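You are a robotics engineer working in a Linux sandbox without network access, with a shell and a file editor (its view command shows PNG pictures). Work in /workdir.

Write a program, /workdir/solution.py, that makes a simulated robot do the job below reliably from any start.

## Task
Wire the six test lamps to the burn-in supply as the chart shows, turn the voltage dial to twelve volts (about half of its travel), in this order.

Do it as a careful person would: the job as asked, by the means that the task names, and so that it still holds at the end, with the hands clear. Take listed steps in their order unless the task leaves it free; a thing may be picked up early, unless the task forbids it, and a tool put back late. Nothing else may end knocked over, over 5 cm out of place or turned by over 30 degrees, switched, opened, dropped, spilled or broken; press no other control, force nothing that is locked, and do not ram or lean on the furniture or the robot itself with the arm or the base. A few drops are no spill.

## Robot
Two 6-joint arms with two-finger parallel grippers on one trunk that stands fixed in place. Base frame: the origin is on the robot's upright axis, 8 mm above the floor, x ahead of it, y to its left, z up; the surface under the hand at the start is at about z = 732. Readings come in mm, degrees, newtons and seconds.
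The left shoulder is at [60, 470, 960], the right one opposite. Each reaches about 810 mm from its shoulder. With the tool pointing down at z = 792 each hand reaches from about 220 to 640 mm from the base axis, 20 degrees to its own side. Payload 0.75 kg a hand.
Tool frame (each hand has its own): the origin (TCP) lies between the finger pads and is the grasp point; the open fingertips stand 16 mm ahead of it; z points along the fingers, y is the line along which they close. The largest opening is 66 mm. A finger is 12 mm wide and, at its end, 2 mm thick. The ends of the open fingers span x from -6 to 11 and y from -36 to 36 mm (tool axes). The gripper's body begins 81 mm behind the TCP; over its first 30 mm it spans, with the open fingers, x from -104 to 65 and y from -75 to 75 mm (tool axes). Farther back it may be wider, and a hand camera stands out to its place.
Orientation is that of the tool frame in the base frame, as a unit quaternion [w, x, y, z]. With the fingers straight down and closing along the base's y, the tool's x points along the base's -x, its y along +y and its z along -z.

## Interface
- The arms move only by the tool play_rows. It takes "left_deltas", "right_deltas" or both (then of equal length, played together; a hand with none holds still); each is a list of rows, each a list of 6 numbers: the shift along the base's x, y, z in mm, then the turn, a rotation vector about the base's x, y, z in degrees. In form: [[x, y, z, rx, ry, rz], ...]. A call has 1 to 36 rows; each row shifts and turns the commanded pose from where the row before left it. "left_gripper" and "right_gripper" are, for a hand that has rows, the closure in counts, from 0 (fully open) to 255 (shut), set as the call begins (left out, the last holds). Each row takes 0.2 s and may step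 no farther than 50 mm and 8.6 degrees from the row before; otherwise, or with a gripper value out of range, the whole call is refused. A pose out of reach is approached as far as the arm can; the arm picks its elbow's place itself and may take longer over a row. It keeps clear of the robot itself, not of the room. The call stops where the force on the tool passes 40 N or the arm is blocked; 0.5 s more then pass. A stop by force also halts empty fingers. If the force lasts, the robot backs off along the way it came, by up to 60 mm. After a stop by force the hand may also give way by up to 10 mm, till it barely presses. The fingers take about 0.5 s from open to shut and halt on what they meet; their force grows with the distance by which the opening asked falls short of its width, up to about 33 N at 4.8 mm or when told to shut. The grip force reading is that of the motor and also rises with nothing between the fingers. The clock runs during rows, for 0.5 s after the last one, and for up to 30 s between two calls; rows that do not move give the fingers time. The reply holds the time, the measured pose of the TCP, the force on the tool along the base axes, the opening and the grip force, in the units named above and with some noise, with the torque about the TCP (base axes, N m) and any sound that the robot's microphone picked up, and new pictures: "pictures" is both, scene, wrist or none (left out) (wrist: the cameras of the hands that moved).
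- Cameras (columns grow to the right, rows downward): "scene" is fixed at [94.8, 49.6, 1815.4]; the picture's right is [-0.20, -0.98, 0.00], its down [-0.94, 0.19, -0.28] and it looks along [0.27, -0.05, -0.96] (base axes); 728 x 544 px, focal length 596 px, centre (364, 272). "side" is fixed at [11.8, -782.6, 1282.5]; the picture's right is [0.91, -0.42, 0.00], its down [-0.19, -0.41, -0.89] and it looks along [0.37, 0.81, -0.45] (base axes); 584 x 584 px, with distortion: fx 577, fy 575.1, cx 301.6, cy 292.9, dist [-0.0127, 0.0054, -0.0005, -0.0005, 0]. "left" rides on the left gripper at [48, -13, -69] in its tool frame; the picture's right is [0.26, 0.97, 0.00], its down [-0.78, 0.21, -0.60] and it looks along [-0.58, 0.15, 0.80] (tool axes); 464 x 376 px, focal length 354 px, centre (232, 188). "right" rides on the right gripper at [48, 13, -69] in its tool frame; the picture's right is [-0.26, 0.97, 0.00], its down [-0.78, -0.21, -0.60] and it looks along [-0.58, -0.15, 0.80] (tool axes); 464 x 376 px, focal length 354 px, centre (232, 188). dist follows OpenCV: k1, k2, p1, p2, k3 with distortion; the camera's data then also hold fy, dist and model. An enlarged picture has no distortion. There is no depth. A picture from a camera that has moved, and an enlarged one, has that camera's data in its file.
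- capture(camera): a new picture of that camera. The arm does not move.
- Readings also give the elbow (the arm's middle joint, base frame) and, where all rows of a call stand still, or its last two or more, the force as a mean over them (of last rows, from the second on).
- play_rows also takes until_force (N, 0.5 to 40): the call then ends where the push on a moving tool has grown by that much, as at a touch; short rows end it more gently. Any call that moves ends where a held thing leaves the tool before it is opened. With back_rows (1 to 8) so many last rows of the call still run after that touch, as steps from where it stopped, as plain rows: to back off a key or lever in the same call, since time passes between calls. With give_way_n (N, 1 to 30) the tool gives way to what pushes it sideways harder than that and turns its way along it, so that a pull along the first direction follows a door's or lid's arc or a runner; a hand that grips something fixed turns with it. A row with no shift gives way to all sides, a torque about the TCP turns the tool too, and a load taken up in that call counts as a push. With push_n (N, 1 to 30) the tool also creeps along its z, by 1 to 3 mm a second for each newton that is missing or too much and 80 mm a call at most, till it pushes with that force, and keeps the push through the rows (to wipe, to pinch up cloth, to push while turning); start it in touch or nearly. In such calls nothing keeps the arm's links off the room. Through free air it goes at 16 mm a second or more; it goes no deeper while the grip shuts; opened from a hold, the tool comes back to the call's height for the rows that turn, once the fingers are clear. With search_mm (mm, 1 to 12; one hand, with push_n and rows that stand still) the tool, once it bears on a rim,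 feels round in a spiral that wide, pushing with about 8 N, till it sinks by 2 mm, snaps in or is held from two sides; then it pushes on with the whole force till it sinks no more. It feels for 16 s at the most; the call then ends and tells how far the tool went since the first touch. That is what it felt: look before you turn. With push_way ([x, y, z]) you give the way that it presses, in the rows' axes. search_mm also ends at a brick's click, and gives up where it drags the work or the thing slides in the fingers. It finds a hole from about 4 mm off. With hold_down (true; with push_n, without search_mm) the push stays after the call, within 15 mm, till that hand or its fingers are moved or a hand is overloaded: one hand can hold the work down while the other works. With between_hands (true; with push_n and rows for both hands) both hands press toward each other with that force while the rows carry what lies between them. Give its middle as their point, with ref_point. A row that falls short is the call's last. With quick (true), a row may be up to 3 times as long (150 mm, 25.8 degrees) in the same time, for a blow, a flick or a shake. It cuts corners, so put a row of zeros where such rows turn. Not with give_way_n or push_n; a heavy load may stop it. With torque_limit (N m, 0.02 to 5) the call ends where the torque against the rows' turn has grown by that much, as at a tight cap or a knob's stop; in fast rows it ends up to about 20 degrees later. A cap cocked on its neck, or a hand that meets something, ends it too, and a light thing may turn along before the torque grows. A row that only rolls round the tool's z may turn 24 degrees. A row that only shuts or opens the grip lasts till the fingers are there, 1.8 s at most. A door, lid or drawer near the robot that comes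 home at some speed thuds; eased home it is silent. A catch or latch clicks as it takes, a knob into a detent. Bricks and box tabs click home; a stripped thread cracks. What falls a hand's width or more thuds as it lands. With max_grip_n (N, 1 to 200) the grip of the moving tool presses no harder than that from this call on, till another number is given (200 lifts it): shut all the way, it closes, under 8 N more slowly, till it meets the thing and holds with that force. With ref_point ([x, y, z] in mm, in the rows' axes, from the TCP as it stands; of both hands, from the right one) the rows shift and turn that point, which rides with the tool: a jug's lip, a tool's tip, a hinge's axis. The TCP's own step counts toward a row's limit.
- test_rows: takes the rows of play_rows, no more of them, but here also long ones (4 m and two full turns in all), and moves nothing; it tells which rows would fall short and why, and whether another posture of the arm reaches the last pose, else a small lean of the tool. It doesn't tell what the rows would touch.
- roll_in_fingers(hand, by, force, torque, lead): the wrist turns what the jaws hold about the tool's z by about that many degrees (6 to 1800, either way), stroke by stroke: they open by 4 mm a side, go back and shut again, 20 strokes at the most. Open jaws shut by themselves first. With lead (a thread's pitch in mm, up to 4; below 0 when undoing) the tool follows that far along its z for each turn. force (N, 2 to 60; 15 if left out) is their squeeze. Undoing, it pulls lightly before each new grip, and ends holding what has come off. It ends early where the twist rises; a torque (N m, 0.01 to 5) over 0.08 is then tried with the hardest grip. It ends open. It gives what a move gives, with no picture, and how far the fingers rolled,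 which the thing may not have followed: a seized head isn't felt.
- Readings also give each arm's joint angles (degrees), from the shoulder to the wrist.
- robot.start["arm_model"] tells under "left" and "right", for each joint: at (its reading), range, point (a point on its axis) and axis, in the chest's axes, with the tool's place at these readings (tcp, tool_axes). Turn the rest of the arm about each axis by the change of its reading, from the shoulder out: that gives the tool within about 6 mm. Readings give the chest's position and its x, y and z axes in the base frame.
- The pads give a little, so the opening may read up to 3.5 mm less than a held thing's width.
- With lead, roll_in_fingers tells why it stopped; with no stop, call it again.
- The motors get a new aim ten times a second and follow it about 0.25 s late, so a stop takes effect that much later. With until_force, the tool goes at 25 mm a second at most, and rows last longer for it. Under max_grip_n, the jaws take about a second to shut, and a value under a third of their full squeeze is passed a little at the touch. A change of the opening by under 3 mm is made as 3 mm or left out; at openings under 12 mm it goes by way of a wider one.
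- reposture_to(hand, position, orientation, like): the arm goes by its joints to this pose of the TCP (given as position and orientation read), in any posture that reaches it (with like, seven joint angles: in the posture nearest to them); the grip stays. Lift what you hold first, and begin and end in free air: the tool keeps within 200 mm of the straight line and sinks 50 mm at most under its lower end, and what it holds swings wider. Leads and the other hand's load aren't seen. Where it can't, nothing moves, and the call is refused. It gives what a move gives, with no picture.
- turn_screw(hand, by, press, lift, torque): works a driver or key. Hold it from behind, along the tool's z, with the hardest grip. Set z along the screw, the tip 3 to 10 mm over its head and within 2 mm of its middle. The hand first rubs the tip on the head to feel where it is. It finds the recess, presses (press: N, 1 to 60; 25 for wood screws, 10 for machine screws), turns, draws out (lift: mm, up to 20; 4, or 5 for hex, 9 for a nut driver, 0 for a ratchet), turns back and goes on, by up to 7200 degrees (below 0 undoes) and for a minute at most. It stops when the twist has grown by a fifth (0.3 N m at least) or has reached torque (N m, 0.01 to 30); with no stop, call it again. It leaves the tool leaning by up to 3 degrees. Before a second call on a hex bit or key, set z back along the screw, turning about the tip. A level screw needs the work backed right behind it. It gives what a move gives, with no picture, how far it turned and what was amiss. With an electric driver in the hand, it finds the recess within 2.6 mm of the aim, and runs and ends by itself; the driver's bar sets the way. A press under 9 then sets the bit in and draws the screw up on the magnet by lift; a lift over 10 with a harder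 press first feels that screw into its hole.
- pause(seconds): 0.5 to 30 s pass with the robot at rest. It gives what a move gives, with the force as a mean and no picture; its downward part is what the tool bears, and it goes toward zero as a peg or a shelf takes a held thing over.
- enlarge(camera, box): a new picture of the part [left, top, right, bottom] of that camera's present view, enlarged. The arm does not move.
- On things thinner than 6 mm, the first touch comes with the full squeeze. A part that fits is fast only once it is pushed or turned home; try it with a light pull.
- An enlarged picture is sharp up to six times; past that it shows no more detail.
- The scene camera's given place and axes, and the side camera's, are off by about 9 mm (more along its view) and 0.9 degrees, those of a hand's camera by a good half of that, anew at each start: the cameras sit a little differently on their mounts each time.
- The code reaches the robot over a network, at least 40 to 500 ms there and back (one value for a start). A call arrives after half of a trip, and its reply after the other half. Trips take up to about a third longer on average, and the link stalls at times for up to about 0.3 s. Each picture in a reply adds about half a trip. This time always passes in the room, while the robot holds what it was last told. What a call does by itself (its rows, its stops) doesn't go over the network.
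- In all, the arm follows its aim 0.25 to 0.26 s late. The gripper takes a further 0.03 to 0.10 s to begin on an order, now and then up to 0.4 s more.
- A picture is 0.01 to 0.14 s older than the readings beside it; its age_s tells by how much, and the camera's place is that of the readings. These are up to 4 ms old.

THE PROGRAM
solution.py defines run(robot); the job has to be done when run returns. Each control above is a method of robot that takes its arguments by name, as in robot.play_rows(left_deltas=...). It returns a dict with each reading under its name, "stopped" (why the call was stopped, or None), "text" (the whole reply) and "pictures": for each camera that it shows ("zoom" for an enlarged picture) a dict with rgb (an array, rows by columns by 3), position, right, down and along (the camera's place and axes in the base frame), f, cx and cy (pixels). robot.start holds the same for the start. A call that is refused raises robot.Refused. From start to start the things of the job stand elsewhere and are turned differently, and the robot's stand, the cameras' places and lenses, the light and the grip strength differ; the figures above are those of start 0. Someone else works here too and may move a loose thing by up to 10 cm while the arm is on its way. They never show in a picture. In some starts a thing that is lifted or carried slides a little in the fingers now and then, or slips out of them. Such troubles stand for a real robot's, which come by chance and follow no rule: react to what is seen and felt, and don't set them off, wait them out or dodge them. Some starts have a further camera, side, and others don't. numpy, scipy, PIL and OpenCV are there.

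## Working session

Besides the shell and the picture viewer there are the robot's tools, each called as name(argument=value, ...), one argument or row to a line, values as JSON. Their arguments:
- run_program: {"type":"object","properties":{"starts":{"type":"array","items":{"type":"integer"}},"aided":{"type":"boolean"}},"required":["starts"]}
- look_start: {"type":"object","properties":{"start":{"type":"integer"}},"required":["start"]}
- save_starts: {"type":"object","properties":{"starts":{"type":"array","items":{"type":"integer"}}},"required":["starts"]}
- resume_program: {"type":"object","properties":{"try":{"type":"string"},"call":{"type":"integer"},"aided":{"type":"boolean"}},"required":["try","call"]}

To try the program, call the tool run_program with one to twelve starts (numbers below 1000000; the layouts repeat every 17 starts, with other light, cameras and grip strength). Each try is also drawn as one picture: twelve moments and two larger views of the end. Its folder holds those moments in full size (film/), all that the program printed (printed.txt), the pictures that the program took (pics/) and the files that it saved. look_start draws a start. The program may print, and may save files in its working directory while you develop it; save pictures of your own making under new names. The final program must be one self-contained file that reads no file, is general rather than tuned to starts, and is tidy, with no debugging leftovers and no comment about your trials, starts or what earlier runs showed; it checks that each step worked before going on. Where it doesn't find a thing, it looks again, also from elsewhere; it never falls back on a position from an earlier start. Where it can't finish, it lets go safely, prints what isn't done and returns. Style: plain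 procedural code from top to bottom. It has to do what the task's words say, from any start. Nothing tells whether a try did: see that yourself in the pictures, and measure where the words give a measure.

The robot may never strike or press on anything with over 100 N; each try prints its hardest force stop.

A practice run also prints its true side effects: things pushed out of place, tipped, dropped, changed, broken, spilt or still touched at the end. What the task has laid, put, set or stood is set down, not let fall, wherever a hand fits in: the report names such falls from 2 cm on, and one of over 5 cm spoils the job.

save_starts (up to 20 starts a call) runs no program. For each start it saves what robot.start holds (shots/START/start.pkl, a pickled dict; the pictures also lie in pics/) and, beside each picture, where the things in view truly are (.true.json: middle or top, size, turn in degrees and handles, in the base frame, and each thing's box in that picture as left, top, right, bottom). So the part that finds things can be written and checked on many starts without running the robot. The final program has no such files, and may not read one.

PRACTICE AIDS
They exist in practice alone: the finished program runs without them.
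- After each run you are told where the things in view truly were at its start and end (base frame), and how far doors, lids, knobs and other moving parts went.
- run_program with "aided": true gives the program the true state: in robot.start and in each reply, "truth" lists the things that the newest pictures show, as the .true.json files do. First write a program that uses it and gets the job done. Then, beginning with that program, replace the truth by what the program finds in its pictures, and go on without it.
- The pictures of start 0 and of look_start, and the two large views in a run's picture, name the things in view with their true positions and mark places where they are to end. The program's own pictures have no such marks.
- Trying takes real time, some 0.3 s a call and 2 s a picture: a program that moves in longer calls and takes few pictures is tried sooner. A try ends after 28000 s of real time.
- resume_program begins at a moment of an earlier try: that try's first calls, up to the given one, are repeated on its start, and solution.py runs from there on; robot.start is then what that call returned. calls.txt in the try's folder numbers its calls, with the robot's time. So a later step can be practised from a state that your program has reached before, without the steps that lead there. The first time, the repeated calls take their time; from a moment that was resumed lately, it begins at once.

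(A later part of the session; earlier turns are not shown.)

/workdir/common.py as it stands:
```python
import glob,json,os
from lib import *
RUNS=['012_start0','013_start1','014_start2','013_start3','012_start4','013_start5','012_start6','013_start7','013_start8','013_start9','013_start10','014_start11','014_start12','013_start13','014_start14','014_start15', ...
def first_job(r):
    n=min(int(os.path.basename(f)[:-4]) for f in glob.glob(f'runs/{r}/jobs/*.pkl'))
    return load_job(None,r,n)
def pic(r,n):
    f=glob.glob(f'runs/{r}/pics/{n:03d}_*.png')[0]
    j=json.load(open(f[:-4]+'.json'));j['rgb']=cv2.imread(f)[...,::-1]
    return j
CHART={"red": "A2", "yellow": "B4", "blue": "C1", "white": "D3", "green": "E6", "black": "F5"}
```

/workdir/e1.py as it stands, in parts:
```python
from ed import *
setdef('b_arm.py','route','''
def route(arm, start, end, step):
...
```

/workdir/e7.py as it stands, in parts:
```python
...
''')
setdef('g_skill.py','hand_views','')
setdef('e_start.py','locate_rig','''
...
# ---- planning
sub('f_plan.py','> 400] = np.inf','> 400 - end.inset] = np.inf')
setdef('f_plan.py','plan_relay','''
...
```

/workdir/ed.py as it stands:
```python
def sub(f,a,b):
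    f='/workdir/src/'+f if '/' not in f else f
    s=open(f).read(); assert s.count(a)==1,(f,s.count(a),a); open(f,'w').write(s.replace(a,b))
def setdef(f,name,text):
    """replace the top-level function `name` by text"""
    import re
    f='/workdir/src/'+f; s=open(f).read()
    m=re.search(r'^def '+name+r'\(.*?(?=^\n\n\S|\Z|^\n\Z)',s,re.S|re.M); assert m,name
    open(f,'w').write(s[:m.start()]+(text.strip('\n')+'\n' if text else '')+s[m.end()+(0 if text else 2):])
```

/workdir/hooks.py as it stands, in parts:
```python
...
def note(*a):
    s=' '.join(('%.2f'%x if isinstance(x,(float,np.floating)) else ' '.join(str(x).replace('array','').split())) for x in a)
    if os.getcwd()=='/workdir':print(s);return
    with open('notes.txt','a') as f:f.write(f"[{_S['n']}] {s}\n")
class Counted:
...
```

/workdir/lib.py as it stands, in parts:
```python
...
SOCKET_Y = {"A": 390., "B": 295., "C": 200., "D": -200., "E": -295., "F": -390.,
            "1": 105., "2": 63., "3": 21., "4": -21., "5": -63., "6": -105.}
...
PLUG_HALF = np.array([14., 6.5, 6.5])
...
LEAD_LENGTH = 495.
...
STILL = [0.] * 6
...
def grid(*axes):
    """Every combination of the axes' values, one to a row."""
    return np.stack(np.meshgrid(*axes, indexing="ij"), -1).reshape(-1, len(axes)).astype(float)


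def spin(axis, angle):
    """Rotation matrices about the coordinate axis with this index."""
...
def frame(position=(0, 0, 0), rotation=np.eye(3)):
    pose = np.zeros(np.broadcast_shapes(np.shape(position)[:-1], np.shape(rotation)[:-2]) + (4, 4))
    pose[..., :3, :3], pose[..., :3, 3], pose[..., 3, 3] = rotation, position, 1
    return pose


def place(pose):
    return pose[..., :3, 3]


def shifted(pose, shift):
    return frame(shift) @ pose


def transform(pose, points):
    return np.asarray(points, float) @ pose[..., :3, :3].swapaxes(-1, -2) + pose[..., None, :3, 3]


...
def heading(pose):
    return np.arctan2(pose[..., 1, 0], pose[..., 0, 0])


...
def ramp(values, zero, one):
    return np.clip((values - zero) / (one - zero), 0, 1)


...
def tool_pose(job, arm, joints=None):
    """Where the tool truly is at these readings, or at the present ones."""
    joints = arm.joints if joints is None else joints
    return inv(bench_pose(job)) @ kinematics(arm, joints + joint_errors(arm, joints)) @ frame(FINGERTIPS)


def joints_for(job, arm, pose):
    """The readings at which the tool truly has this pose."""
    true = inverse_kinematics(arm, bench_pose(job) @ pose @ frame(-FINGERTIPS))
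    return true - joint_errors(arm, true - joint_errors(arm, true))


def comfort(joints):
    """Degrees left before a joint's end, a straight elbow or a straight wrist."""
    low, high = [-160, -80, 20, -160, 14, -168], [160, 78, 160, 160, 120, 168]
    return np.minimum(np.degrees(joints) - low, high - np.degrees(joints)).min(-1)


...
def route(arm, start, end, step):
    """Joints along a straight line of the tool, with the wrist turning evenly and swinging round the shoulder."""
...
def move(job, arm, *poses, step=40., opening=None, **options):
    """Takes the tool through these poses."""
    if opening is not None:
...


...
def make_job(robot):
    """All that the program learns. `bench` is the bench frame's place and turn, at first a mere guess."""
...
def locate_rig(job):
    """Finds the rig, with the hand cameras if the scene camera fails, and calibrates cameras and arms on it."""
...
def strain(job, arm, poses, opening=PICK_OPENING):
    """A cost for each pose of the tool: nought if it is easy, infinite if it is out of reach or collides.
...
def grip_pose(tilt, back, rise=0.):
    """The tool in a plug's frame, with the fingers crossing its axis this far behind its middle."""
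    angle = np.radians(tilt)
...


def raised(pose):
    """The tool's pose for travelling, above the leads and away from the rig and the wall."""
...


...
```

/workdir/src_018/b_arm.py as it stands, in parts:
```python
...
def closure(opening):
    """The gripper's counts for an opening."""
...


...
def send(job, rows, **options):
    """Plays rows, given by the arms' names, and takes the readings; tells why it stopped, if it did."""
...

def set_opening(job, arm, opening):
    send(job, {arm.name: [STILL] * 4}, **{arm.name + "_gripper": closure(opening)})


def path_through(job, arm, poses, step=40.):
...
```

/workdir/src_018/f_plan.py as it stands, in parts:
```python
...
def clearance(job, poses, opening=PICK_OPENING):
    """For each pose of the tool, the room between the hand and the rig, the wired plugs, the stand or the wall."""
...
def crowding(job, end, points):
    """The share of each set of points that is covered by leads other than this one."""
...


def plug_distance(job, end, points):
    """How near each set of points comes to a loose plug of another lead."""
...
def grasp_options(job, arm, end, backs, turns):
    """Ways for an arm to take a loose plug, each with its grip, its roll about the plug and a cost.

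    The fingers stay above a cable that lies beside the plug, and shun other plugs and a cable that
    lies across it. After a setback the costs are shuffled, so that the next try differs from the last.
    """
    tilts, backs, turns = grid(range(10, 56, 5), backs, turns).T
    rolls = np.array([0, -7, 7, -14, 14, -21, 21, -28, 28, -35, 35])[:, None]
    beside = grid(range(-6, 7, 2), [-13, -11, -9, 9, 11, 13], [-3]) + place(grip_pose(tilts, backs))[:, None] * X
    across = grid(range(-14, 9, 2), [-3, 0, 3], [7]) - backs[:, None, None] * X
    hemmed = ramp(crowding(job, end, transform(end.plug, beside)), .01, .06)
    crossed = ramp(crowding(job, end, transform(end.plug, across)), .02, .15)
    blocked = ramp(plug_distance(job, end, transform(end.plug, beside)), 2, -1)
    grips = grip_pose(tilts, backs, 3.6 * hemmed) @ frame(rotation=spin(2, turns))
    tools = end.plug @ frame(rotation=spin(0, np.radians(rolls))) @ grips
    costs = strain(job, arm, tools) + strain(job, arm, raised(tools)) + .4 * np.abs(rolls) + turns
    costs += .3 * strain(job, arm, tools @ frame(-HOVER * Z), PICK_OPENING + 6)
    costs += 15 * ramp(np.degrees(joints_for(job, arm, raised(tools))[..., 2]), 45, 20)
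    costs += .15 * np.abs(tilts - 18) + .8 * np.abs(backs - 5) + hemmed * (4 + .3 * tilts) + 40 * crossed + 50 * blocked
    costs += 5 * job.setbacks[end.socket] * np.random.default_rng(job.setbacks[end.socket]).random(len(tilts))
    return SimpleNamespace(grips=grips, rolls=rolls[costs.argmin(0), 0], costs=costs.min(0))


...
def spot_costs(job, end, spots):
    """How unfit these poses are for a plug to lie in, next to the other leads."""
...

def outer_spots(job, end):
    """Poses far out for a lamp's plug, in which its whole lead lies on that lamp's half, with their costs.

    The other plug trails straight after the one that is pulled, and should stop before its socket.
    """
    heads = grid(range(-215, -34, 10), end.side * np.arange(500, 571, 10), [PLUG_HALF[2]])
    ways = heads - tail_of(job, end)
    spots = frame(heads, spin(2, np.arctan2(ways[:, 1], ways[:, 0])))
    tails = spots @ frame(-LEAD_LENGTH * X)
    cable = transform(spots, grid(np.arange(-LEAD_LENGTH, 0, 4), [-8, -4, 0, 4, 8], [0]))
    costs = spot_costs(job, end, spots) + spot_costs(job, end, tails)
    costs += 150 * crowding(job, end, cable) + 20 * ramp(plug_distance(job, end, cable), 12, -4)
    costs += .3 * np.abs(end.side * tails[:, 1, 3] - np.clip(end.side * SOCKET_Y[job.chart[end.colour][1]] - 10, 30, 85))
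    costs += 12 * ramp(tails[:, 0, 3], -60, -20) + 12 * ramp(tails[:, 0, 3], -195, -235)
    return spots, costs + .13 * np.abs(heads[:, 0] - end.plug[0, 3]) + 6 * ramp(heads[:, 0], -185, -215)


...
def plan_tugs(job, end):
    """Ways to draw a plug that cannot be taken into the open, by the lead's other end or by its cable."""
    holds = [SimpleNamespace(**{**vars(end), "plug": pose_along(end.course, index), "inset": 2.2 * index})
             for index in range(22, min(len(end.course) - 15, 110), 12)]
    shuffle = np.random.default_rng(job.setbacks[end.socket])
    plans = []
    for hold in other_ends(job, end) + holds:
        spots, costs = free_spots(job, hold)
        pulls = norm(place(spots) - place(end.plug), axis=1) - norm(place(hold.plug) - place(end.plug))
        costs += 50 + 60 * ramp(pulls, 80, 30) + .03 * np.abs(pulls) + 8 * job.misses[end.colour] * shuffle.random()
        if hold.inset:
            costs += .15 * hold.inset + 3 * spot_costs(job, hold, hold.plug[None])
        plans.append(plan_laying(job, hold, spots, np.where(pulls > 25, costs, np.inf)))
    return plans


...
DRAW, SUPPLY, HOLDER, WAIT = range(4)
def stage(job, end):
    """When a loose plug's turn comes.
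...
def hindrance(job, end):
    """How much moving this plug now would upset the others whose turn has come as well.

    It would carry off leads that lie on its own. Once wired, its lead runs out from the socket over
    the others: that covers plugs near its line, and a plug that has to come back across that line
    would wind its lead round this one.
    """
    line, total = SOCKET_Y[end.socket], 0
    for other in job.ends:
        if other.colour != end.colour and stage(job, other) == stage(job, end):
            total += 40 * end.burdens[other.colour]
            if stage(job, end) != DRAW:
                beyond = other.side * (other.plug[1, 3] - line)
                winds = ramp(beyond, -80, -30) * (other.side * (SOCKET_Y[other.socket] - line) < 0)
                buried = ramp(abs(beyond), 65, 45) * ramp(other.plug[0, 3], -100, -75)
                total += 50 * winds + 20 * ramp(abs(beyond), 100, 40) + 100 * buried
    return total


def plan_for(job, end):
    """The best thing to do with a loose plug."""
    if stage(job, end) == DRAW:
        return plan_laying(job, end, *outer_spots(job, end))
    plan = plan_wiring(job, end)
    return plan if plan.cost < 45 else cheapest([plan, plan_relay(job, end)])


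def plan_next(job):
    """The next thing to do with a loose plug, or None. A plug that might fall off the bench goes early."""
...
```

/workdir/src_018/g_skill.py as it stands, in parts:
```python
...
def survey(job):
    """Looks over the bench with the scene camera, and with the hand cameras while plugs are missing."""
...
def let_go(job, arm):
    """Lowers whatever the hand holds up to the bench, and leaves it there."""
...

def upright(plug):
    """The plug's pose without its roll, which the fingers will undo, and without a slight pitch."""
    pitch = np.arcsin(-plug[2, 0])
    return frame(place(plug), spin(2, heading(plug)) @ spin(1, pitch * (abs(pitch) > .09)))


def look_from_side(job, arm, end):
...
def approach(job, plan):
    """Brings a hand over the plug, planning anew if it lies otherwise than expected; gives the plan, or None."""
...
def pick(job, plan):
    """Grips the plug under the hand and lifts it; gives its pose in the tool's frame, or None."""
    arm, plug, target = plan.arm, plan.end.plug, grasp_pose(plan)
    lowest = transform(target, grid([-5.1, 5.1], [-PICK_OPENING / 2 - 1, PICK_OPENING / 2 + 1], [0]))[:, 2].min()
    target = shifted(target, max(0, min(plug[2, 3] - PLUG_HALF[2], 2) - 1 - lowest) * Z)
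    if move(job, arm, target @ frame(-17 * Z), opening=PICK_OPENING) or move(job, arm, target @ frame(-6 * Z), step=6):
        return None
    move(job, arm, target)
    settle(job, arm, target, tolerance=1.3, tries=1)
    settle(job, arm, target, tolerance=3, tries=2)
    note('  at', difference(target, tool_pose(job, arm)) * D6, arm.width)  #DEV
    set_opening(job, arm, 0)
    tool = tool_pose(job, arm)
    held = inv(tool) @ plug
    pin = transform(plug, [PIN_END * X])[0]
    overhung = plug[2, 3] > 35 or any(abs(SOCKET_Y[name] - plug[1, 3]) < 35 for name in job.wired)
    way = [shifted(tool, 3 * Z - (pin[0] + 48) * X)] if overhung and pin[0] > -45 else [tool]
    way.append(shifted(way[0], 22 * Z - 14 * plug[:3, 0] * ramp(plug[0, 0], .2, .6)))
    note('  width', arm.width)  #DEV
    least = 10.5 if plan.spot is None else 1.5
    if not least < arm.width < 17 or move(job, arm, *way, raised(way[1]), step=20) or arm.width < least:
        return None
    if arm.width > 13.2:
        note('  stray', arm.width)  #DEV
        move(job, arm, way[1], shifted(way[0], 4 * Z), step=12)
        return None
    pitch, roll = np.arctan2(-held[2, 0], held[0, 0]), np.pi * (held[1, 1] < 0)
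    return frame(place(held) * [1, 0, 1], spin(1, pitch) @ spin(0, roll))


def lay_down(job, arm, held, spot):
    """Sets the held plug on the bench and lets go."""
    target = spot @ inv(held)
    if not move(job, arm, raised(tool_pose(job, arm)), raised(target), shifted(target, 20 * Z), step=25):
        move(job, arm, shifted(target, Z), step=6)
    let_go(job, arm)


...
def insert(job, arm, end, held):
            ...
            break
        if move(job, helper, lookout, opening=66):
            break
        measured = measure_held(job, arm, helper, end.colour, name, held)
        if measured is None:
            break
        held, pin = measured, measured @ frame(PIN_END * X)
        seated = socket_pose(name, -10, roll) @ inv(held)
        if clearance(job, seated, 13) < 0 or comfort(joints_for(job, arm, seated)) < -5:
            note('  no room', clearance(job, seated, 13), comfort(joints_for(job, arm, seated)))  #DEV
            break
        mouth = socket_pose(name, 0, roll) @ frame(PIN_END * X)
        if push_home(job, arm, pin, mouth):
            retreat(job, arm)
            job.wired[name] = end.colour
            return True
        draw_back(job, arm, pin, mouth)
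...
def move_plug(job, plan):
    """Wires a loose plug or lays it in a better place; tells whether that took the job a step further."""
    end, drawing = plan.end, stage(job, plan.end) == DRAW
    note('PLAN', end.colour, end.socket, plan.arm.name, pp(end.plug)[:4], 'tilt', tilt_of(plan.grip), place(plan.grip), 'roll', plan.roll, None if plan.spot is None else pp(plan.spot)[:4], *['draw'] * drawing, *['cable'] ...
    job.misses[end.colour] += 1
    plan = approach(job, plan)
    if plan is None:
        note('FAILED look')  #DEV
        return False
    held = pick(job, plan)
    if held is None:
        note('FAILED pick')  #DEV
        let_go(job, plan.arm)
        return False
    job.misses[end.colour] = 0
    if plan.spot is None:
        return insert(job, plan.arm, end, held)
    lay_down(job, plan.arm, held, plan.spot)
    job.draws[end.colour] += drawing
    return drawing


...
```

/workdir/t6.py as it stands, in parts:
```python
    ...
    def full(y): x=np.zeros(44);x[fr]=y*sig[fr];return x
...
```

```bash
cd /workdir && cat > t21.py <<'E'
from common import *
for r in ['018_start51','018_start64','018_start65','018_start66','018_start55']:
    job=first_job(r);print(r,job.bench*[1,1,1,57.3])
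    for arm in job.arms:
      for rev in (0,1):
        for x in (-65,-175):
            s=arm.side
            spot=frame((x,s*540,6.5),spin(2,s*np.pi/2));g=grip_pose(20,5)@frame(rotation=spin(2,np.pi*rev))
            tool=spot@g
            out=[]
            lean,yaw=grid(range(30,101,10),range(-60,21,20)).T
            P=frame((x,s*100,520),spin(2,np.radians(s*yaw))@spin(1,-np.radians(lean))@tool[:3,:3])
            c=strain(job,arm,P)+.1*lean+.1*abs(yaw);b=c.argmin()
            J=joints_for(job,arm,P[b]);J0=joints_for(job,arm,raised(tool))
            path=np.array(route(arm,J,J0,40))
            print(' ',arm.name,rev,x,'cost %.0f'%c[b],lean[b],yaw[b],np.degrees(J),np.degrees(J0),'%.0f'%comfort(path).min(),len(path),'%.0f'%np.degrees(abs(np.diff(path,axis=0)).max()))
E
python t21.py
```

```text
018_start51 [478.5 -31.  751.   -0.8]
  left 0 -65 cost 9 70.0 -20.0 [ -70.5   29.    39.6   68.3   79.2 -143.1] [ -10.1   26.1  106.2   28.4   53.7 -112. ] 24 16 9
  left 0 -175 cost 8 60.0 -20.0 [ -83.5   27.7   34.8   66.3   98.1 -139.3] [ -13.5   10.7  128.6   30.1   48.4 -118.6] 23 16 11
  left 1 -65 cost 9 70.0 -20.0 [-70.9  30.7  37.1  68.3  79.8  37.4] [-11.2  26.6 106.1  28.3  53.7  66.9] 29 16 9
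  left 1 -175 cost 9 50.0 -40.0 [-79.   20.6  39.   48.6  89.4  58.4] [-14.9  11.4 128.4  30.   48.4  60. ] 32 16 10
  right 0 -65 cost 8 60.0 -20.0 [ 63.8  21.7  43.  -51.2  85.6 142.2] [ -2.   23.7 109.7 -22.   50.6 113.5] 25 15 9
  right 0 -175 cost 7 50.0 -20.0 [ 77.5  20.5  38.5 -50.8 105.3 141.4] [ -2.    7.9 131.9 -24.7  45.  117.6] 17 15 11
  right 1 -65 cost 8 60.0 -20.0 [ 64.3  23.1  41.3 -51.4  86.2 -37.8] [ -0.9  24.1 109.8 -22.   50.6 -65.3] 33 15 9
  right 1 -175 cost 7 50.0 -20.0 [ 77.7  22.   36.7 -50.9 105.7 -38.7] [ -0.4   8.4 132.1 -24.7  45.  -60.7] 17 15 12
018_start64 [562.3  59.3 734.1   4.6]
  left 0 -65 cost 8 60.0 -20.0 [ -55.4   27.8   37.6   52.3   77.5 -138.6] [   3.    34.    97.1   25.4   50.2 -112.3] 28 16 9
  left 0 -175 cost 7 50.0 -20.0 [ -67.7   23.2   38.4   51.4   95.4 -138.7] [   2.7   19.3  121.3   29.2   41.8 -118.4] 24 16 11
  left 1 -65 cost 8 80.0 0.0 [-60.7  37.7  35.8  79.4  85.6  15.7] [ 2.1 34.3 97.2 25.4 50.1 66.7] 28 16 9
  left 1 -175 cost 7 70.0 0.0 [-72.6  31.1  39.6  74.4 100.9  18.5] [  1.4  19.8 121.4  29.2  41.8  60.3] 21 16 11
  right 0 -65 cost 10 80.0 -20.0 [ 59.1  35.9  38.6 -68.3  62.3 152.7] [  8.8  45.9  75.6 -21.5  64.2 106.5] 16 15 7
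  right 0 -175 cost 9 70.0 -20.0 [ 70.8  26.3  46.6 -63.9  77.9 149.1] [ 10.3  30.3 103.6 -24.5  53.5 113.7] 19 15 8
  right 1 -65 cost 10 80.0 -20.0 [ 59.6  37.6  36.  -68.   63.  -28.1] [  9.6  46.2  75.5 -21.5  64.3 -72.7] 26 15 7
  right 1 -175 cost 9 70.0 -20.0 [ 71.2  27.9  44.5 -63.9  78.4 -31.3] [ 11.3  30.7 103.5 -24.5  53.5 -65.3] 35 15 8
018_start65 [483.2 115.5 734.8   3.8]
  left 0 -65 cost 6 40.0 -20.0 [ -55.7   20.5   37.1   43.   101.6 -123. ] [  13.5   25.3  112.1   31.4   44.8 -103.9] 23 15 11
  left 0 -175 cost 7 50.0 -20.0 [ -77.1    5.1   61.7   56.1  102.1 -145.2] [  18.4   10.7  133.7   36.4   37.2 -105.6] 19 15 11
  left 1 -65 cost 6 60.0 0.0 [-63.3  22.4  46.3  65.6 100.7  28.1] [ 12.4  25.5 112.4  31.6  44.7  74.7] 21 16 10
  left 1 -175 cost 7 50.0 -20.0 [-77.4   6.3  60.8  56.2 102.2  34.5] [ 16.8  11.  134.2  36.7  37.2  72.4] 19 15 11
  right 0 -65 cost 11 70.0 -40.0 [ 65.8  30.8  39.9 -50.   59.4 131.8] [ 19.5  35.4  94.8 -22.1  60.2 118.1] 29 15 8
  right 0 -175 cost 10 60.0 -40.0 [ 78.7  26.9  39.2 -49.7  78.5 130.1] [ 24.9  21.5 118.2 -23.5  53.2 126.9] 30 15 9
  right 1 -65 cost 11 70.0 -40.0 [ 66.5  32.   38.2 -50.3  60.2 -48.1] [ 20.4  36.   94.4 -22.   60.3 -61.1] 28 15 8
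  right 1 -175 cost 10 80.0 -20.0 [ 84.6  35.8  39.1 -78.   86.3 -21.6] [ 26.1  22.2 117.8 -23.3  53.2 -52. ] 32 15 10
018_start66 [463.1 -49.5 733.5  -4.6]
  left 0 -65 cost 9 70.0 -20.0 [ -70.5   26.8   46.2   65.7   74.7 -148.1] [ -11.    30.9  102.6   26.7   51.9 -112.9] 20 15 8
  left 0 -175 cost 8 60.0 -20.0 [ -83.5   23.6   44.3   62.4   93.1 -144.9] [ -13.5   16.4  125.8   29.7   44.9 -120.1] 20 15 10
  left 1 -65 cost 9 70.0 -20.0 [-70.9  28.3  44.1  65.7  75.3  32.3] [-12.   31.3 102.5  26.6  51.9  66.1] 35 15 8
  left 1 -175 cost 8 60.0 -20.0 [-83.7  25.2  42.2  62.5  93.5  35.4] [-14.8  17.  125.6  29.5  44.8  58.5] 28 15 11
  right 0 -65 cost 7 50.0 -20.0 [ 65.6  24.1  37.  -49.4  95.3 130.1] [ -3.1  20.  120.5 -27.6  42.6 110.9] 28 16 11
  right 0 -175 cost 7 50.0 -20.0 [ 82.1  18.5  45.1 -54.9 105.6 140.8] [ -2.4   4.3 141.8 -30.5  38.1 115.7] 16 15 12
  right 1 -65 cost 7 70.0 0.0 [ 70.7  31.9  38.4 -72.6 100.4 -26.8] [ -1.9  20.4 120.5 -27.6  42.6 -67.8] 21 15 11
  right 1 -175 cost 7 50.0 -20.0 [ 82.3  20.   43.5 -55.  105.8 -39.3] [ -0.4   4.9 141.9 -30.5  38.  -62.3] 16 15 12
018_start55 [453.   24.9 738.1   1.3]
  left 0 -65 cost 7 70.0 0.0 [ -71.7   32.    36.3   70.9  100.  -151.5] [   0.    21.1  116.8   25.    45.3 -109.9] 15 15 11
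  left 0 -175 cost 7 50.0 -20.0 [ -82.5   19.7   41.9   53.1  105.5 -138.4] [  -0.9    5.5  138.4   27.8   40.5 -114.8] 17 15 11
  left 1 -65 cost 8 70.0 0.0 [-71.7  34.1  33.3  71.  100.3  29.6] [ -1.2  21.5 116.9  25.   45.3  68.8] 22 15 12
  left 1 -175 cost 7 50.0 -20.0 [-82.7  21.2  40.1  53.2 105.8  41.8] [ -2.7   6.1 138.5  27.8  40.4  63.3] 17 15 12
  right 0 -65 cost 8 60.0 -20.0 [ 70.3  29.3  34.5 -57.6  88.1 134.1] [  8.2  24.5 111.7 -26.8  49.9 112.1] 29 15 11
  right 0 -175 cost 8 60.0 -20.0 [ 85.5  22.4  44.8 -63.4  98.4 143.8] [ 11.3   9.4 133.7 -29.1  44.7 118.9] 21 15 11
  right 1 -65 cost 9 70.0 -20.0 [ 72.3  24.8  47.9 -66.9  79.8 -32.8] [  9.3  24.9 111.6 -26.7  49.9 -66.8] 36 15 8
  right 1 -175 cost 8 60.0 -20.0 [ 85.6  24.   42.7 -63.5  98.7 -36.5] [ 12.9  10.1 133.6 -28.9  44.7 -59.5] 23 15 11
```

```bash
cd /workdir && python - <<'E'
from ed import *
setdef('f_plan.py','outer_spots','''
def lanes(job, end):
    """Poses far out for a plug, with its lead stretched along that half of the bench, and their costs.

    The farther out a lead's socket on the supply is, the nearer to the rig it should lie.
    """
    x, y, slant = grid(range(-195, -44, 10), end.side * np.arange(500, 571, 10), range(-10, 11, 2)).T
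    spots = frame(np.c_[x, y, np.full(len(x), PLUG_HALF[2])], spin(2, np.radians(90 * end.side + slant)))
    tails = spots @ frame(-LEAD_LENGTH * X)
    cable = transform(spots, grid(np.arange(-LEAD_LENGTH, 0, 4), [-8, -4, 0, 4, 8], [0]))
    outward = end.side * SOCKET_Y[job.chart[end.colour][1]]
    lane = np.interp(outward, [21, 105], [-175, -65])
    costs = spot_costs(job, end, spots) + spot_costs(job, end, tails)
    costs += 100 * crowding(job, end, cable) + 20 * ramp(plug_distance(job, end, cable), 12, -4)
    costs += .3 * np.abs(end.side * tails[:, 1, 3] - np.clip(outward - 10, 30, 85))
    costs += .2 * np.abs(tails[:, 0, 3] - lane) + .15 * np.abs(x - lane)
    return spots, costs + 30 * ramp(np.abs(tails[:, 0, 3] + 120), 60, 100)
''')
sub('f_plan.py','*outer_spots(job, end)','*lanes(job, end)')
sub('f_plan.py','''        if other.colour != end.colour and stage(job, other) == stage(job, end):
            total += 40 * end.burdens[other.colour]
            if stage(job, end) != DRAW:
                beyond = other.side * (other.plug[1, 3] - line)
                winds = ramp(beyond, -80, -30) * (other.side * (SOCKET_Y[other.socket] - line) < 0)
                buried = ramp(abs(beyond), 65, 45) * ramp(other.plug[0, 3], -100, -75)
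                total += 50 * winds + 20 * ramp(abs(beyond), 100, 40) + 100 * buried
''','''        if other.colour != end.colour and stage(job, other) == stage(job, end):
            beyond = other.side * (other.plug[1, 3] - line)
            winds = ramp(beyond, -80, -30) * (other.side * (SOCKET_Y[other.socket] - line) < 0)
            buried = ramp(abs(beyond), 65, 45) * ramp(other.plug[0, 3], -100, -75)
            total += 40 * end.burdens[other.colour] + 50 * winds + 20 * ramp(abs(beyond), 100, 40) + 100 * buried
''')
sub('f_plan.py','''    line, total = SOCKET_Y[end.socket], 0
''','''    if stage(job, end) == DRAW:
        return 20 * sum(end.burdens.values())
    line, total = SOCKET_Y[end.socket], 0
''')
sub('g_skill.py','''def lay_down(job, arm, held, spot):
    """Sets the held plug on the bench and lets go."""
    target = spot @ inv(held)
    if not move(job, arm, raised(tool_pose(job, arm)), raised(target), shifted(target, 20 * Z), step=25):
''','''def hoist(job, arm, spot):
    """Lifts the held lead clear of the others, till its far plug hangs over the start of the lane to this spot."""
    start = transform(spot, [(40 - LEAD_LENGTH) * X])[0] + (LEAD_LENGTH + 20) * Z
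    leans, yaws, drops = grid(range(30, 101, 10), range(-100, 61, 20), [0, 40, 80]).T
    axes = spin(2, np.radians(arm.side * yaws)) @ spin(1, -np.radians(leans)) @ tool_pose(job, arm)[:3, :3]
    poses = frame(start - drops[:, None] * Z, axes)
    costs = strain(job, arm, poses) + .1 * leans + .1 * np.abs(yaws) + drops
    if np.isfinite(costs.min()):
        move(job, arm, poses[costs.argmin()], step=25)
    note('  hoist', leans[costs.argmin()], yaws[costs.argmin()], drops[costs.argmin()], place(tool_pose(job, arm)), arm.width); peek(job)  #DEV


def lay_down(job, arm, held, spot):
    """Sets the held plug on the bench and lets go."""
    target = spot @ inv(held)
    if not move(job, arm, raised(tool_pose(job, arm)), raised(target), shifted(target, 20 * Z), step=25):
''')
sub('g_skill.py','''    lay_down(job, plan.arm, held, plan.spot)
    job.draws''','''    if drawing and plan.end is end:
        hoist(job, plan.arm, plan.spot)
    lay_down(job, plan.arm, held, plan.spot)
    job.draws''')
E
cat >> hooks.py <<'E'
PEEK=[]
def peek(job):
    for c in PEEK:
        if c in job.robot.start['pictures']:job.robot.capture(camera=c)
E
cat > x5.py <<'E'


def run(robot):
    robot = Counted(robot)
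    PEEK.extend(['side', 'scene'])
    job = make_job(robot)
    locate_rig(job)
    job.chart = {"red": "A2", "yellow": "B4", "blue": "C1", "white": "D3", "green": "E6", "black": "F5"}
    for _ in range(11):
        survey(job)
        if not any(stage(job, end) == DRAW for end in job.ends):
            break
        plan = plan_next(job)
        if not move_plug(job, plan):
            job.setbacks[plan.end.socket] += 1
E
python build.py x5.py; python t15.py 018_start51:33 018_start53:33 018_start66:33; for s in 51 52 53 54 55 56 57 63 64 65 66 67; do echo $s $(ls runs/018_start$s/pics | grep -c side); done; ls shots/*/pics/*side*.png
```

```text
== 018_start51 33
ranks redA*A:12/0 blueC*C:17/0 whiteD*D:10/0
PLAN 5 white D 0 right [-189.1 -338.1 6.5 -93.5] tilt 15.00 [-3.9 0. -4. ] roll 0 [-165. -530. 6.5 -88. ]
2.7 4.0
== 018_start53 33
ranks yellowB*B:25/-4 blueC*C:29/0 whiteD*D:6/0 blackF*F:13/0
PLAN 3 white D 0 right [ -97.7 -344.1 6.5 -87.9] tilt 25.00 [-3.5 0. -3.1] roll 0 [-155. -520. 6.5 -88. ]
2.4 5.1
== 018_start66 33
ranks redA*A:12/0 yellowB*B:36/0 greenE*E:10/0 blueC*C:28/0 whiteD*D:31/0
PLAN 5 green E 0 right [ -78.7 -139.8 6.5 -93.4] tilt 10.00 [-4.2 0. -4.4] roll 7 [ -65. -570. 6.5 -90. ]
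2.9 6.6
51 2
52 2
53 2
54 2
55 2
56 2
57 2
63 2
64 2
65 2
66 2
67 2
shots/0/pics/000_side.png
shots/1/pics/000_side.png
shots/10/pics/000_side.png
shots/11/pics/000_side.png
shots/12/pics/000_side.png
shots/13/pics/000_side.png
shots/14/pics/000_side.png
shots/15/pics/000_side.png
shots/16/pics/000_side.png
shots/17/pics/000_side.png
shots/18/pics/000_side.png
shots/19/pics/000_side.png
shots/2/pics/000_side.png
shots/3/pics/000_side.png
shots/4/pics/000_side.png
shots/5/pics/000_side.png
shots/6/pics/000_side.png
shots/7/pics/000_side.png
shots/8/pics/000_side.png
shots/9/pics/000_side.png
```

```bash
cd /workdir && cat > t22.py <<'E'
import re,glob,sys,numpy as np
rows=[]
for f in sum([glob.glob(f'runs/{a}_*/notes.txt') for a in sys.argv[1:]],[]):
    cur=None
    for l in open(f):
        w=l.split();v=[float(x) for x in re.findall(r'-?\d+\.\d*|inf',l[l.index(']'):])]
        if w[1]=='PLAN':cur=dict(c=w[2],x=v[0],y=v[1],tilt=v[4],roll=float(w[w.index('roll')+1]),z=np.nan,at=np.nan,X=0,dz=np.nan,dp=np.nan,w=np.nan,f=f[5:16],n=w[0]);rows.append(cur)
        if cur is None:continue
        if w[1]=='both':cur['z']=v[8]
        if w[1]=='at':cur['at']=v[2]
        if w[1]=='STOPPED' and not np.isnan(cur['at']) and np.isnan(cur['w']):cur['X']=1
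        if w[1]=='width':cur['w']=v[0]
        if w[1]=='own' and np.isnan(cur['dz']):cur['dz']=v[-4];cur['dp']=v[-2]
rows=[r for r in rows if r['z']<10 and not np.isnan(r['at'])]
print(len(rows))
for c in 'red yellow green blue white black'.split():
    for lo,hi in((0,200),(200,400),(400,700)):
        R=[r for r in rows if r['c']==c and lo<=abs(r['y'])<hi]
        if R:print(c,lo,len(R),'z %.1f±%.1f'%(np.mean([r['z'] for r in R]),np.std([r['z'] for r in R])),'at %.1f'%np.mean([r['at'] for r in R]),'dz %.1f±%.1f'%(np.nanmean([r['dz'] for r in R]),np.nanstd([r['dz'] for r in R])),sum(r['X'] for r in R))
for lo in np.arange(3,9,.75):
    R=[r for r in rows if lo<=r['z']<lo+.75]
    if R:print(lo,len(R),'at %.1f'%np.mean([r['at'] for r in R]),'dz %.1f±%.1f'%(np.nanmean([r['dz'] for r in R]),np.nanstd([r['dz'] for r in R])),sum(r['X'] for r in R))
for r in rows:
    if r['X']:print(r)
E
python t22.py 016 018 2>/dev/null
```

```text
553
red 0 30 z 6.6±1.0 at -0.0 dz 0.1±1.1 0
red 200 42 z 6.2±0.6 at -0.0 dz 0.8±0.7 0
red 400 32 z 6.1±0.5 at -0.2 dz 0.5±0.5 0
yellow 0 40 z 6.5±1.1 at 0.2 dz 0.5±0.8 1
yellow 200 27 z 6.0±0.5 at 0.1 dz -0.1±0.5 0
yellow 400 22 z 6.0±0.6 at -0.0 dz 0.0±0.3 0
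green 0 34 z 6.4±0.5 at 0.5 dz 0.6±0.7 0
green 200 22 z 6.1±0.3 at 0.6 dz nan±nan 0
green 400 34 z 6.1±0.8 at 0.2 dz 0.3±0.5 0
blue 0 29 z 6.6±0.6 at 1.2 dz 0.9±1.3 1
blue 200 23 z 6.5±0.4 at 1.1 dz nan±nan 0
blue 400 27 z 6.5±0.9 at 0.1 dz 0.0±0.5 1
white 0 27 z 6.8±0.8 at -0.1 dz -0.2±0.9 0
white 200 26 z 6.3±0.7 at 0.0 dz -0.0±0.6 0
white 400 37 z 6.4±0.8 at 0.1 dz -0.4±0.9 0
black 0 32 z 5.8±1.0 at 1.8 dz 1.6±0.9 0
black 200 34 z 5.3±0.7 at 0.4 dz 1.9±1.2 1
black 400 35 z 5.1±0.6 at 0.6 dz 1.2±0.6 4
3.0 1 at 1.4 dz 2.4±0.0 0
3.75 12 at 0.6 dz 1.9±0.5 2
4.5 56 at 0.5 dz 1.5±0.6 3
5.25 166 at 0.3 dz 0.7±0.8 0
6.0 193 at 0.3 dz 0.3±0.8 1
6.75 90 at 0.4 dz -0.1±0.8 0
7.5 28 at 1.2 dz -0.5±1.3 1
8.25 6 at 0.3 dz -1.5±0.0 1
{'c': 'yellow', 'x': -219.2, 'y': 103.1, 'tilt': 20.0, 'roll': 28.0, 'z': 8.64, 'at': 1.2, 'X': 1, 'dz': nan, 'dp': nan, 'w': 11.9, 'f': '016_start38', 'n': '[51]'}
{'c': 'blue', 'x': -148.5, 'y': 27.0, 'tilt': 20.0, 'roll': 0.0, 'z': 7.97, 'at': 6.9, 'X': 1, 'dz': nan, 'dp': nan, 'w': 16.3, 'f': '016_start38', 'n': '[487]'}
{'c': 'blue', 'x': -52.8, 'y': 415.8, 'tilt': 20.0, 'roll': -14.0, 'z': 6.1, 'at': 0.6, 'X': 1, 'dz': nan, 'dp': nan, 'w': 12.0, 'f': '018_start55', 'n': '[190]'}
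{'c': 'black', 'x': -145.2, 'y': -474.9, 'tilt': 25.0, 'roll': 0.0, 'z': 3.81, 'at': 1.4, 'X': 1, 'dz': nan, 'dp': nan, 'w': 16.5, 'f': '018_start66', 'n': '[197]'}
{'c': 'black', 'x': -148.9, 'y': -474.9, 'tilt': 25.0, 'roll': 0.0, 'z': 4.03, 'at': 1.1, 'X': 1, 'dz': nan, 'dp': nan, 'w': 16.8, 'f': '018_start66', 'n': '[220]'}
{'c': 'black', 'x': -85.5, 'y': -299.4, 'tilt': 20.0, 'roll': -7.0, 'z': 5.13, 'at': 1.3, 'X': 1, 'dz': nan, 'dp': nan, 'w': 21.4, 'f': '018_start66', 'n': '[521]'}
{'c': 'black', 'x': -55.8, 'y': -485.5, 'tilt': 20.0, 'roll': 7.0, 'z': 4.98, 'at': 1.4, 'X': 1, 'dz': nan, 'dp': nan, 'w': 17.4, 'f': '018_start52', 'n': '[720]'}
{'c': 'black', 'x': -58.1, 'y': -485.9, 'tilt': 25.0, 'roll': 7.0, 'z': 4.52, 'at': 2.0, 'X': 1, 'dz': nan, 'dp': nan, 'w': 21.7, 'f': '018_start52', 'n': '[741]'}
```

```bash
cd /workdir && python - <<'E'
from ed import *
setdef('g_skill.py','upright','''
def upright(plug):
    """The plug's pose without its roll, which the fingers will undo, without a slight pitch, and not in the bench."""
    pitch, sunk = np.arcsin(-plug[2, 0]), max(PLUG_HALF[2] - plug[2, 3], 0)
    return frame(place(plug) + .8 * sunk * Z, spin(2, heading(plug)) @ spin(1, pitch * (abs(pitch) > .09)))
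''')
setdef('b_arm.py','set_opening','''
def set_opening(job, arm, opening):
    return send(job, {arm.name: [STILL] * 4}, **{arm.name + "_gripper": closure(opening)})
''')
sub('g_skill.py','min(plug[2, 3] - PLUG_HALF[2], 2) - 1 - lowest)','min(plug[2, 3] - PLUG_HALF[2], 1) - lowest)')
sub('g_skill.py','''    set_opening(job, arm, 0)
    tool = tool_pose(job, arm)
''','''    if set_opening(job, arm, 0):
        move(job, arm, shifted(tool_pose(job, arm), 1.5 * Z))
        set_opening(job, arm, 0)
    tool = tool_pose(job, arm)
''')
sub('f_plan.py','''    hemmed = ramp(crowding(job, end, transform(end.plug, beside)), .01, .06)
''','''    least_hemmed, best_roll = ((0, 0), (.7, 14), (.7, -14))[job.misses[end.colour] % 3] if end.match else (0, 0)
    hemmed = ramp(crowding(job, end, transform(end.plug, beside)), .01, .06).clip(least_hemmed)
''')
sub('f_plan.py','.4 * np.abs(rolls) + turns','.4 * np.abs(rolls - best_roll) + turns')
sub('f_plan.py','"inset": 2.2 * index})','"inset": 2.2 * index, "match": 0})')
sub('g_skill.py','''    job.misses[end.colour] += 1
    plan = approach(job, plan)
    if plan is None:
        note('FAILED look')  #DEV
        return False
    held = pick(job, plan)
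    if held is None:
        note('FAILED pick')  #DEV
        let_go(job, plan.arm)
        return False
    job.misses[end.colour] = 0
''','''    plan = approach(job, plan)
    held = plan and pick(job, plan)
    if held is None:
        note('FAILED', 'pick' if plan else 'look')  #DEV
        if plan:
            let_go(job, plan.arm)
        job.misses[end.colour] += 1
        return False
    job.misses[end.colour] = 0
''')
sub('g_skill.py','if clearance(job, seated, 13) < 0 or','if clearance(job, seated, 13) < 1 or')
E
python build.py x5.py; python t15.py 018_start51:33
```

```text
== 018_start51 33
ranks redA*A:12/0 blueC*C:17/0 whiteD*D:10/0
PLAN 5 white D 0 right [-189.1 -338.1 6.5 -93.5] tilt 15.00 [-3.9 0. -4. ] roll 0 [-165. -530. 6.5 -88. ]
2.6 4.2
```

run_program(
  starts=[51,53,63,64,66,67],
)

```text
start 51: the program ran to its end; ended at 437 s after 187 calls; force stops 0; side effects: none; picture: runs/019_start51/film.png
truly, at the start (base frame, mm): red lead middle [380.0, 93.0, 751.0]; red plug middle [390.0, 344.0, 755.0], turned -97.0 degrees; red plug middle [370.0, -158.0, 755.0], turned -35.0 degrees; yellow lead middle [326.0, -150.0, 752.0]; yellow plug middle [281.0, 96.0, 755.0], turned -5.0 degrees; yellow plug middle [369.0, -397.0, 755.0], turned -101.0 degrees; blue lead middle [432.0, -40.0, 751.0]; blue plug middle [436.0, 212.0, 755.0], turned -75.0 degrees; blue plug middle [426.0, -292.0, 755.0], turned -77.0 degrees; white lead middle [310.0, -115.0, 754.0]; white plug middle [319.0, 133.0, 755.0], turned -84.0 degrees; white plug middle [281.0, -363.0, 755.0], turned 175.0 degrees; green lead middle [335.0, -19.0, 751.0]; green plug middle [284.0, 228.0, 755.0], turned -10.0 degrees; green plug middle [380.0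, -266.0, 755.0], turned -48.0 degrees; black lead middle [337.0, -43.0, 752.0]
truly, at the end (base frame, mm): red lead middle [345.0, 273.0, 751.0]; red plug middle [355.0, 523.0, 755.0], turned -87.0 degrees; red plug middle [374.0, 25.0, 755.0], turned -38.0 degrees; yellow lead middle [325.0, 264.0, 754.0]; yellow plug middle [286.0, 507.0, 756.0], turned -73.0 degrees; yellow plug middle [256.0, 52.0, 755.0], turned -89.0 degrees; blue lead middle [388.0, 295.0, 751.0]; blue plug middle [416.0, 544.0, 755.0], turned -91.0 degrees; blue plug middle [401.0, 46.0, 755.0], turned 65.0 degrees; white lead middle [250.0, -315.0, 752.0]; white plug middle [298.0, -82.0, 755.0], turned -38.0 degrees; green lead middle [359.0, -350.0, 751.0]; green plug middle [371.0, -102.0, 755.0], turned -64.0 degrees; black lead middle [339.0, -329.0, 751.0]; black plug middle [362.0, -80.0, 755.0], turned -66.0 degrees; black plug middle [351.0, -578.0, 755.0], turned -96.0 degrees

start 53: the program ran to its end; ended at 485 s after 187 calls; force stops 0; side effects: none; picture: runs/019_start53/film.png
truly, at the start (base frame, mm): red lead middle [349.0, 79.0, 749.0]; red plug middle [365.0, 324.0, 752.0], turned 167.0 degrees; red plug middle [316.0, -167.0, 752.0], turned 71.0 degrees; yellow lead middle [236.0, 13.0, 748.0]; yellow plug middle [237.0, 265.0, 752.0], turned -63.0 degrees; yellow plug middle [235.0, -239.0, 752.0], turned -57.0 degrees; blue lead middle [412.0, -45.0, 748.0]; blue plug middle [426.0, 206.0, 752.0], turned -78.0 degrees; blue plug middle [397.0, -297.0, 752.0], turned -78.0 degrees; white lead middle [346.0, -123.0, 749.0]; white plug middle [310.0, 121.0, 752.0], turned -73.0 degrees; white plug middle [342.0, -374.0, 752.0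], turned 84.0 degrees; green lead middle [359.0, 26.0, 748.0]; green plug middle [321.0, 271.0, 752.0], turned -43.0 degrees; green plug middle [378.0, -223.0, 752.0], turned -85.0 degrees; black lead middle [301.0, -10.0, 748.0]
truly, at the end (base frame, mm): red lead middle [309.0, 274.0, 749.0]; red plug middle [334.0, 524.0, 753.0], turned -94.0 degrees; red plug middle [309.0, 23.0, 753.0], turned -89.0 degrees; yellow lead middle [246.0, 256.0, 749.0]; yellow plug middle [281.0, 503.0, 753.0], turned -89.0 degrees; yellow plug middle [253.0, 8.0, 752.0], turned -24.0 degrees; blue lead middle [351.0, 261.0, 748.0]; blue plug middle [394.0, 509.0, 752.0], turned -90.0 degrees; blue plug middle [284.0, 19.0, 752.0], turned 34.0 degrees; white lead middle [260.0, -303.0, 748.0]; white plug middle [255.0, -53.0, 752.0], turned -99.0 degrees; white plug middle [279.0, -549.0, 753.0], turned -89.0 degrees; green lead middle [351.0, -350.0, 748.0]; green plug middle [341.0, -99.0, 752.0], turned 125.0 degrees; green plug middle [388.0, -597.0, 752.0], turned -89.0 degrees; black lead middle [325.0, -321.0, 749.0]

start 63: the program ran to its end; ended at 337 s after 163 calls; force stops 0; side effects: none; picture: runs/019_start63/film.png
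truly, at the start (base frame, mm): red lead middle [424.0, 152.0, 734.0]; red plug middle [364.0, 396.0, 737.0], turned -174.0 degrees; red plug middle [494.0, -87.0, 739.0], turned 20.0 degrees; yellow lead middle [311.0, -5.0, 733.0]; yellow plug middle [301.0, 247.0, 737.0], turned -61.0 degrees; yellow plug middle [321.0, -256.0, 737.0], turned -54.0 degrees; blue lead middle [472.0, -59.0, 733.0]; blue plug middle [446.0, 188.0, 737.0], turned 119.0 degrees; blue plug middle [472.0, -308.0, 737.0], turned 165.0 degrees; white lead middle [398.0, -79.0, 734.0]; white plug middle [393.0, 160.0, 737.0], turned -130.0 degrees; white plug middle [380.0, -323.0, 737.0], turned -114.0 degrees; green lead middle [476.0, 11.0, 735.0]; green plug middle [475.0, 262.0, 737.0], turned 39.0 degrees; green plug middle [481.0, -240.0, 737.0], turned -89.0 degrees; black lead middle [380.0, 40.0, 733.0]
truly, at the end (base frame, mm): red lead middle [342.0, 326.0, 733.0]; red plug middle [353.0, 568.0, 738.0], turned -88.0 degrees; red plug middle [443.0, 118.0, 737.0], turned 141.0 degrees; yellow lead middle [306.0, 287.0, 733.0]; yellow plug middle [306.0, 538.0, 737.0], turned -85.0 degrees; yellow plug middle [315.0, 35.0, 737.0], turned 100.0 degrees; blue lead middle [373.0, 346.0, 734.0]; blue plug middle [414.0, 592.0, 738.0], turned -93.0 degrees; blue plug middle [387.0, 100.0, 737.0], turned -80.0 degrees; white lead middle [328.0, -263.0, 733.0]; white plug middle [351.0, -18.0, 737.0], turned -92.0 degrees; white plug middle [375.0, -504.0, 738.0], turned -82.0 degrees; green lead middle [440.0, -304.0, 733.0]; green plug middle [478.0, -59.0, 737.0], turned -53.0 degrees; green plug middle [477.0, -546.0, 737.0], turned -80.0 degrees; black lead middle [401.0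, -281.0, 733.0]

start 64: the program ran to its end; ended at 413 s after 189 calls; force stops 0; side effects: none; picture: runs/019_start64/film.png
truly, at the start (base frame, mm): red lead middle [449.0, 172.0, 734.0]; red plug middle [426.0, 422.0, 738.0], turned -177.0 degrees; red plug middle [460.0, -79.0, 738.0], turned -84.0 degrees; yellow lead middle [354.0, 31.0, 734.0]; yellow plug middle [347.0, 283.0, 738.0], turned -62.0 degrees; yellow plug middle [360.0, -220.0, 738.0], turned -55.0 degrees; blue lead middle [534.0, 49.0, 734.0]; blue plug middle [518.0, 300.0, 738.0], turned 87.0 degrees; blue plug middle [552.0, -202.0, 738.0], turned 111.0 degrees; white lead middle [423.0, -120.0, 734.0]; white plug middle [403.0, 131.0, 738.0], turned -80.0 degrees; white plug middle [443.0, -371.0, 738.0], turned -46.0 degrees; green lead middle [494.0, -31.0, 734.0]; green plug middle [493.0, 221.0, 738.0], turned -80.0 degrees; green plug middle [496.0, -282.0, 738.0], turned 77.0 degrees; black lead middle [458.0, 48.0, 735.0]
truly, at the end (base frame, mm): red lead middle [402.0, 343.0, 734.0]; red plug middle [400.0, 593.0, 738.0], turned -87.0 degrees; red plug middle [435.0, 95.0, 738.0], turned 106.0 degrees; yellow lead middle [352.0, 309.0, 734.0]; yellow plug middle [348.0, 560.0, 738.0], turned -85.0 degrees; yellow plug middle [371.0, 58.0, 738.0], turned -38.0 degrees; blue lead middle [451.0, 365.0, 734.0]; blue plug middle [456.0, 616.0, 738.0], turned -86.0 degrees; blue plug middle [468.0, 114.0, 738.0], turned -44.0 degrees; white lead middle [356.0, -238.0, 734.0]; white plug middle [333.0, 11.0, 738.0], turned -91.0 degrees; white plug middle [418.0, -479.0, 738.0], turned -77.0 degrees; green lead middle [460.0, -276.0, 734.0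]; green plug middle [473.0, -27.0, 738.0], turned -72.0 degrees; black lead middle [474.0, -244.0, 735.0]; black plug middle [426.0, -1.0, 738.0], turned -50.0 degrees

start 66: the program ran to its end; ended at 474 s after 189 calls; force stops 0; side effects: none; picture: runs/019_start66/film.png
truly, at the start (base frame, mm): red lead middle [343.0, 60.0, 735.0]; red plug middle [343.0, 312.0, 738.0], turned -81.0 degrees; red plug middle [338.0, -191.0, 738.0], turned -68.0 degrees; yellow lead middle [258.0, -86.0, 734.0]; yellow plug middle [276.0, 165.0, 738.0], turned -67.0 degrees; yellow plug middle [240.0, -337.0, 738.0], turned -61.0 degrees; blue lead middle [427.0, -18.0, 734.0]; blue plug middle [444.0, 234.0, 738.0], turned -76.0 degrees; blue plug middle [410.0, -269.0, 738.0], turned -77.0 degrees; white lead middle [294.0, -175.0, 734.0]; white plug middle [308.0, 77.0, 738.0], turned -89.0 degrees; white plug middle [280.0, -426.0, 738.0], turned -56.0 degrees; green lead middle [406.0, 70.0, 734.0]; green plug middle [437.0, 320.0, 738.0], turned -95.0 degrees; green plug middle [375.0, -180.0, 738.0], turned -53.0 degrees; black lead middle [332.0, -97.0, 734.0]
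truly, at the end (base frame, mm): red lead middle [355.0, 221.0, 736.0]; red plug middle [366.0, 471.0, 738.0], turned -82.0 degrees; red plug middle [367.0, -28.0, 738.0], turned 107.0 degrees; yellow lead middle [302.0, 245.0, 734.0]; yellow plug middle [327.0, 494.0, 738.0], turned -94.0 degrees; yellow plug middle [294.0, -7.0, 738.0], turned 24.0 degrees; blue lead middle [369.0, 284.0, 734.0]; blue plug middle [418.0, 528.0, 739.0], turned -96.0 degrees; blue plug middle [373.0, 35.0, 738.0], turned 68.0 degrees; white lead middle [268.0, -306.0, 734.0]; white plug middle [283.0, -56.0, 738.0], turned 94.0 degrees; white plug middle [285.0, -553.0, 738.0], turned -89.0 degrees; green lead middle [347.0, -357.0, 734.0]; green plug middle [359.0, -106.0, 738.0], turned 62.0 degrees; black lead middle [297.0, -338.0, 735.0]; black plug middle [268.0, -94.0, 738.0], turned -79.0 degrees

start 67: the program ran to its end; ended at 520 s after 212 calls; force stops 0; side effects: none; picture: runs/019_start67/film.png
truly, at the start (base frame, mm): red lead middle [417.0, 72.0, 735.0]; red plug middle [404.0, 317.0, 738.0], turned -129.0 degrees; red plug middle [419.0, -174.0, 738.0], turned -95.0 degrees; yellow lead middle [371.0, -91.0, 734.0]; yellow plug middle [316.0, 153.0, 738.0], turned 73.0 degrees; yellow plug middle [411.0, -338.0, 738.0], turned -65.0 degrees; blue lead middle [473.0, 59.0, 734.0]; blue plug middle [464.0, 311.0, 738.0], turned -71.0 degrees; blue plug middle [482.0, -193.0, 738.0], turned -73.0 degrees; white lead middle [335.0, -9.0, 735.0]; white plug middle [330.0, 242.0, 738.0], turned 11.0 degrees; white plug middle [346.0, -259.0, 738.0], turned -105.0 degrees; green lead middle [441.0, 69.0, 734.0]; green plug middle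 [432.0, 320.0, 738.0], turned -68.0 degrees; green plug middle [449.0, -183.0, 738.0], turned -52.0 degrees; black lead middle [417.0, -24.0, 734.0]
truly, at the end (base frame, mm): red lead middle [323.0, 326.0, 735.0]; red plug middle [341.0, 575.0, 739.0], turned -88.0 degrees; red plug middle [354.0, 80.0, 738.0], turned 92.0 degrees; yellow lead middle [295.0, 303.0, 735.0]; yellow plug middle [306.0, 545.0, 739.0], turned -81.0 degrees; yellow plug middle [383.0, 92.0, 739.0], turned -46.0 degrees; blue lead middle [408.0, 353.0, 734.0]; blue plug middle [452.0, 598.0, 739.0], turned -91.0 degrees; blue plug middle [412.0, 107.0, 738.0], turned 49.0 degrees; white lead middle [371.0, -268.0, 734.0]; white plug middle [288.0, -83.0, 738.0], turned 29.0 degrees; green lead middle [428.0, -301.0, 734.0]; green plug middle [415.0, -52.0, 738.0], turned -102.0 degrees; green plug middle [488.0, -539.0, 738.0], turned -82.0 degrees; black lead middle [332.0, -284.0, 740.0]; black plug middle [262.0, -48.0, 726.0], turned -103.0 degrees
```

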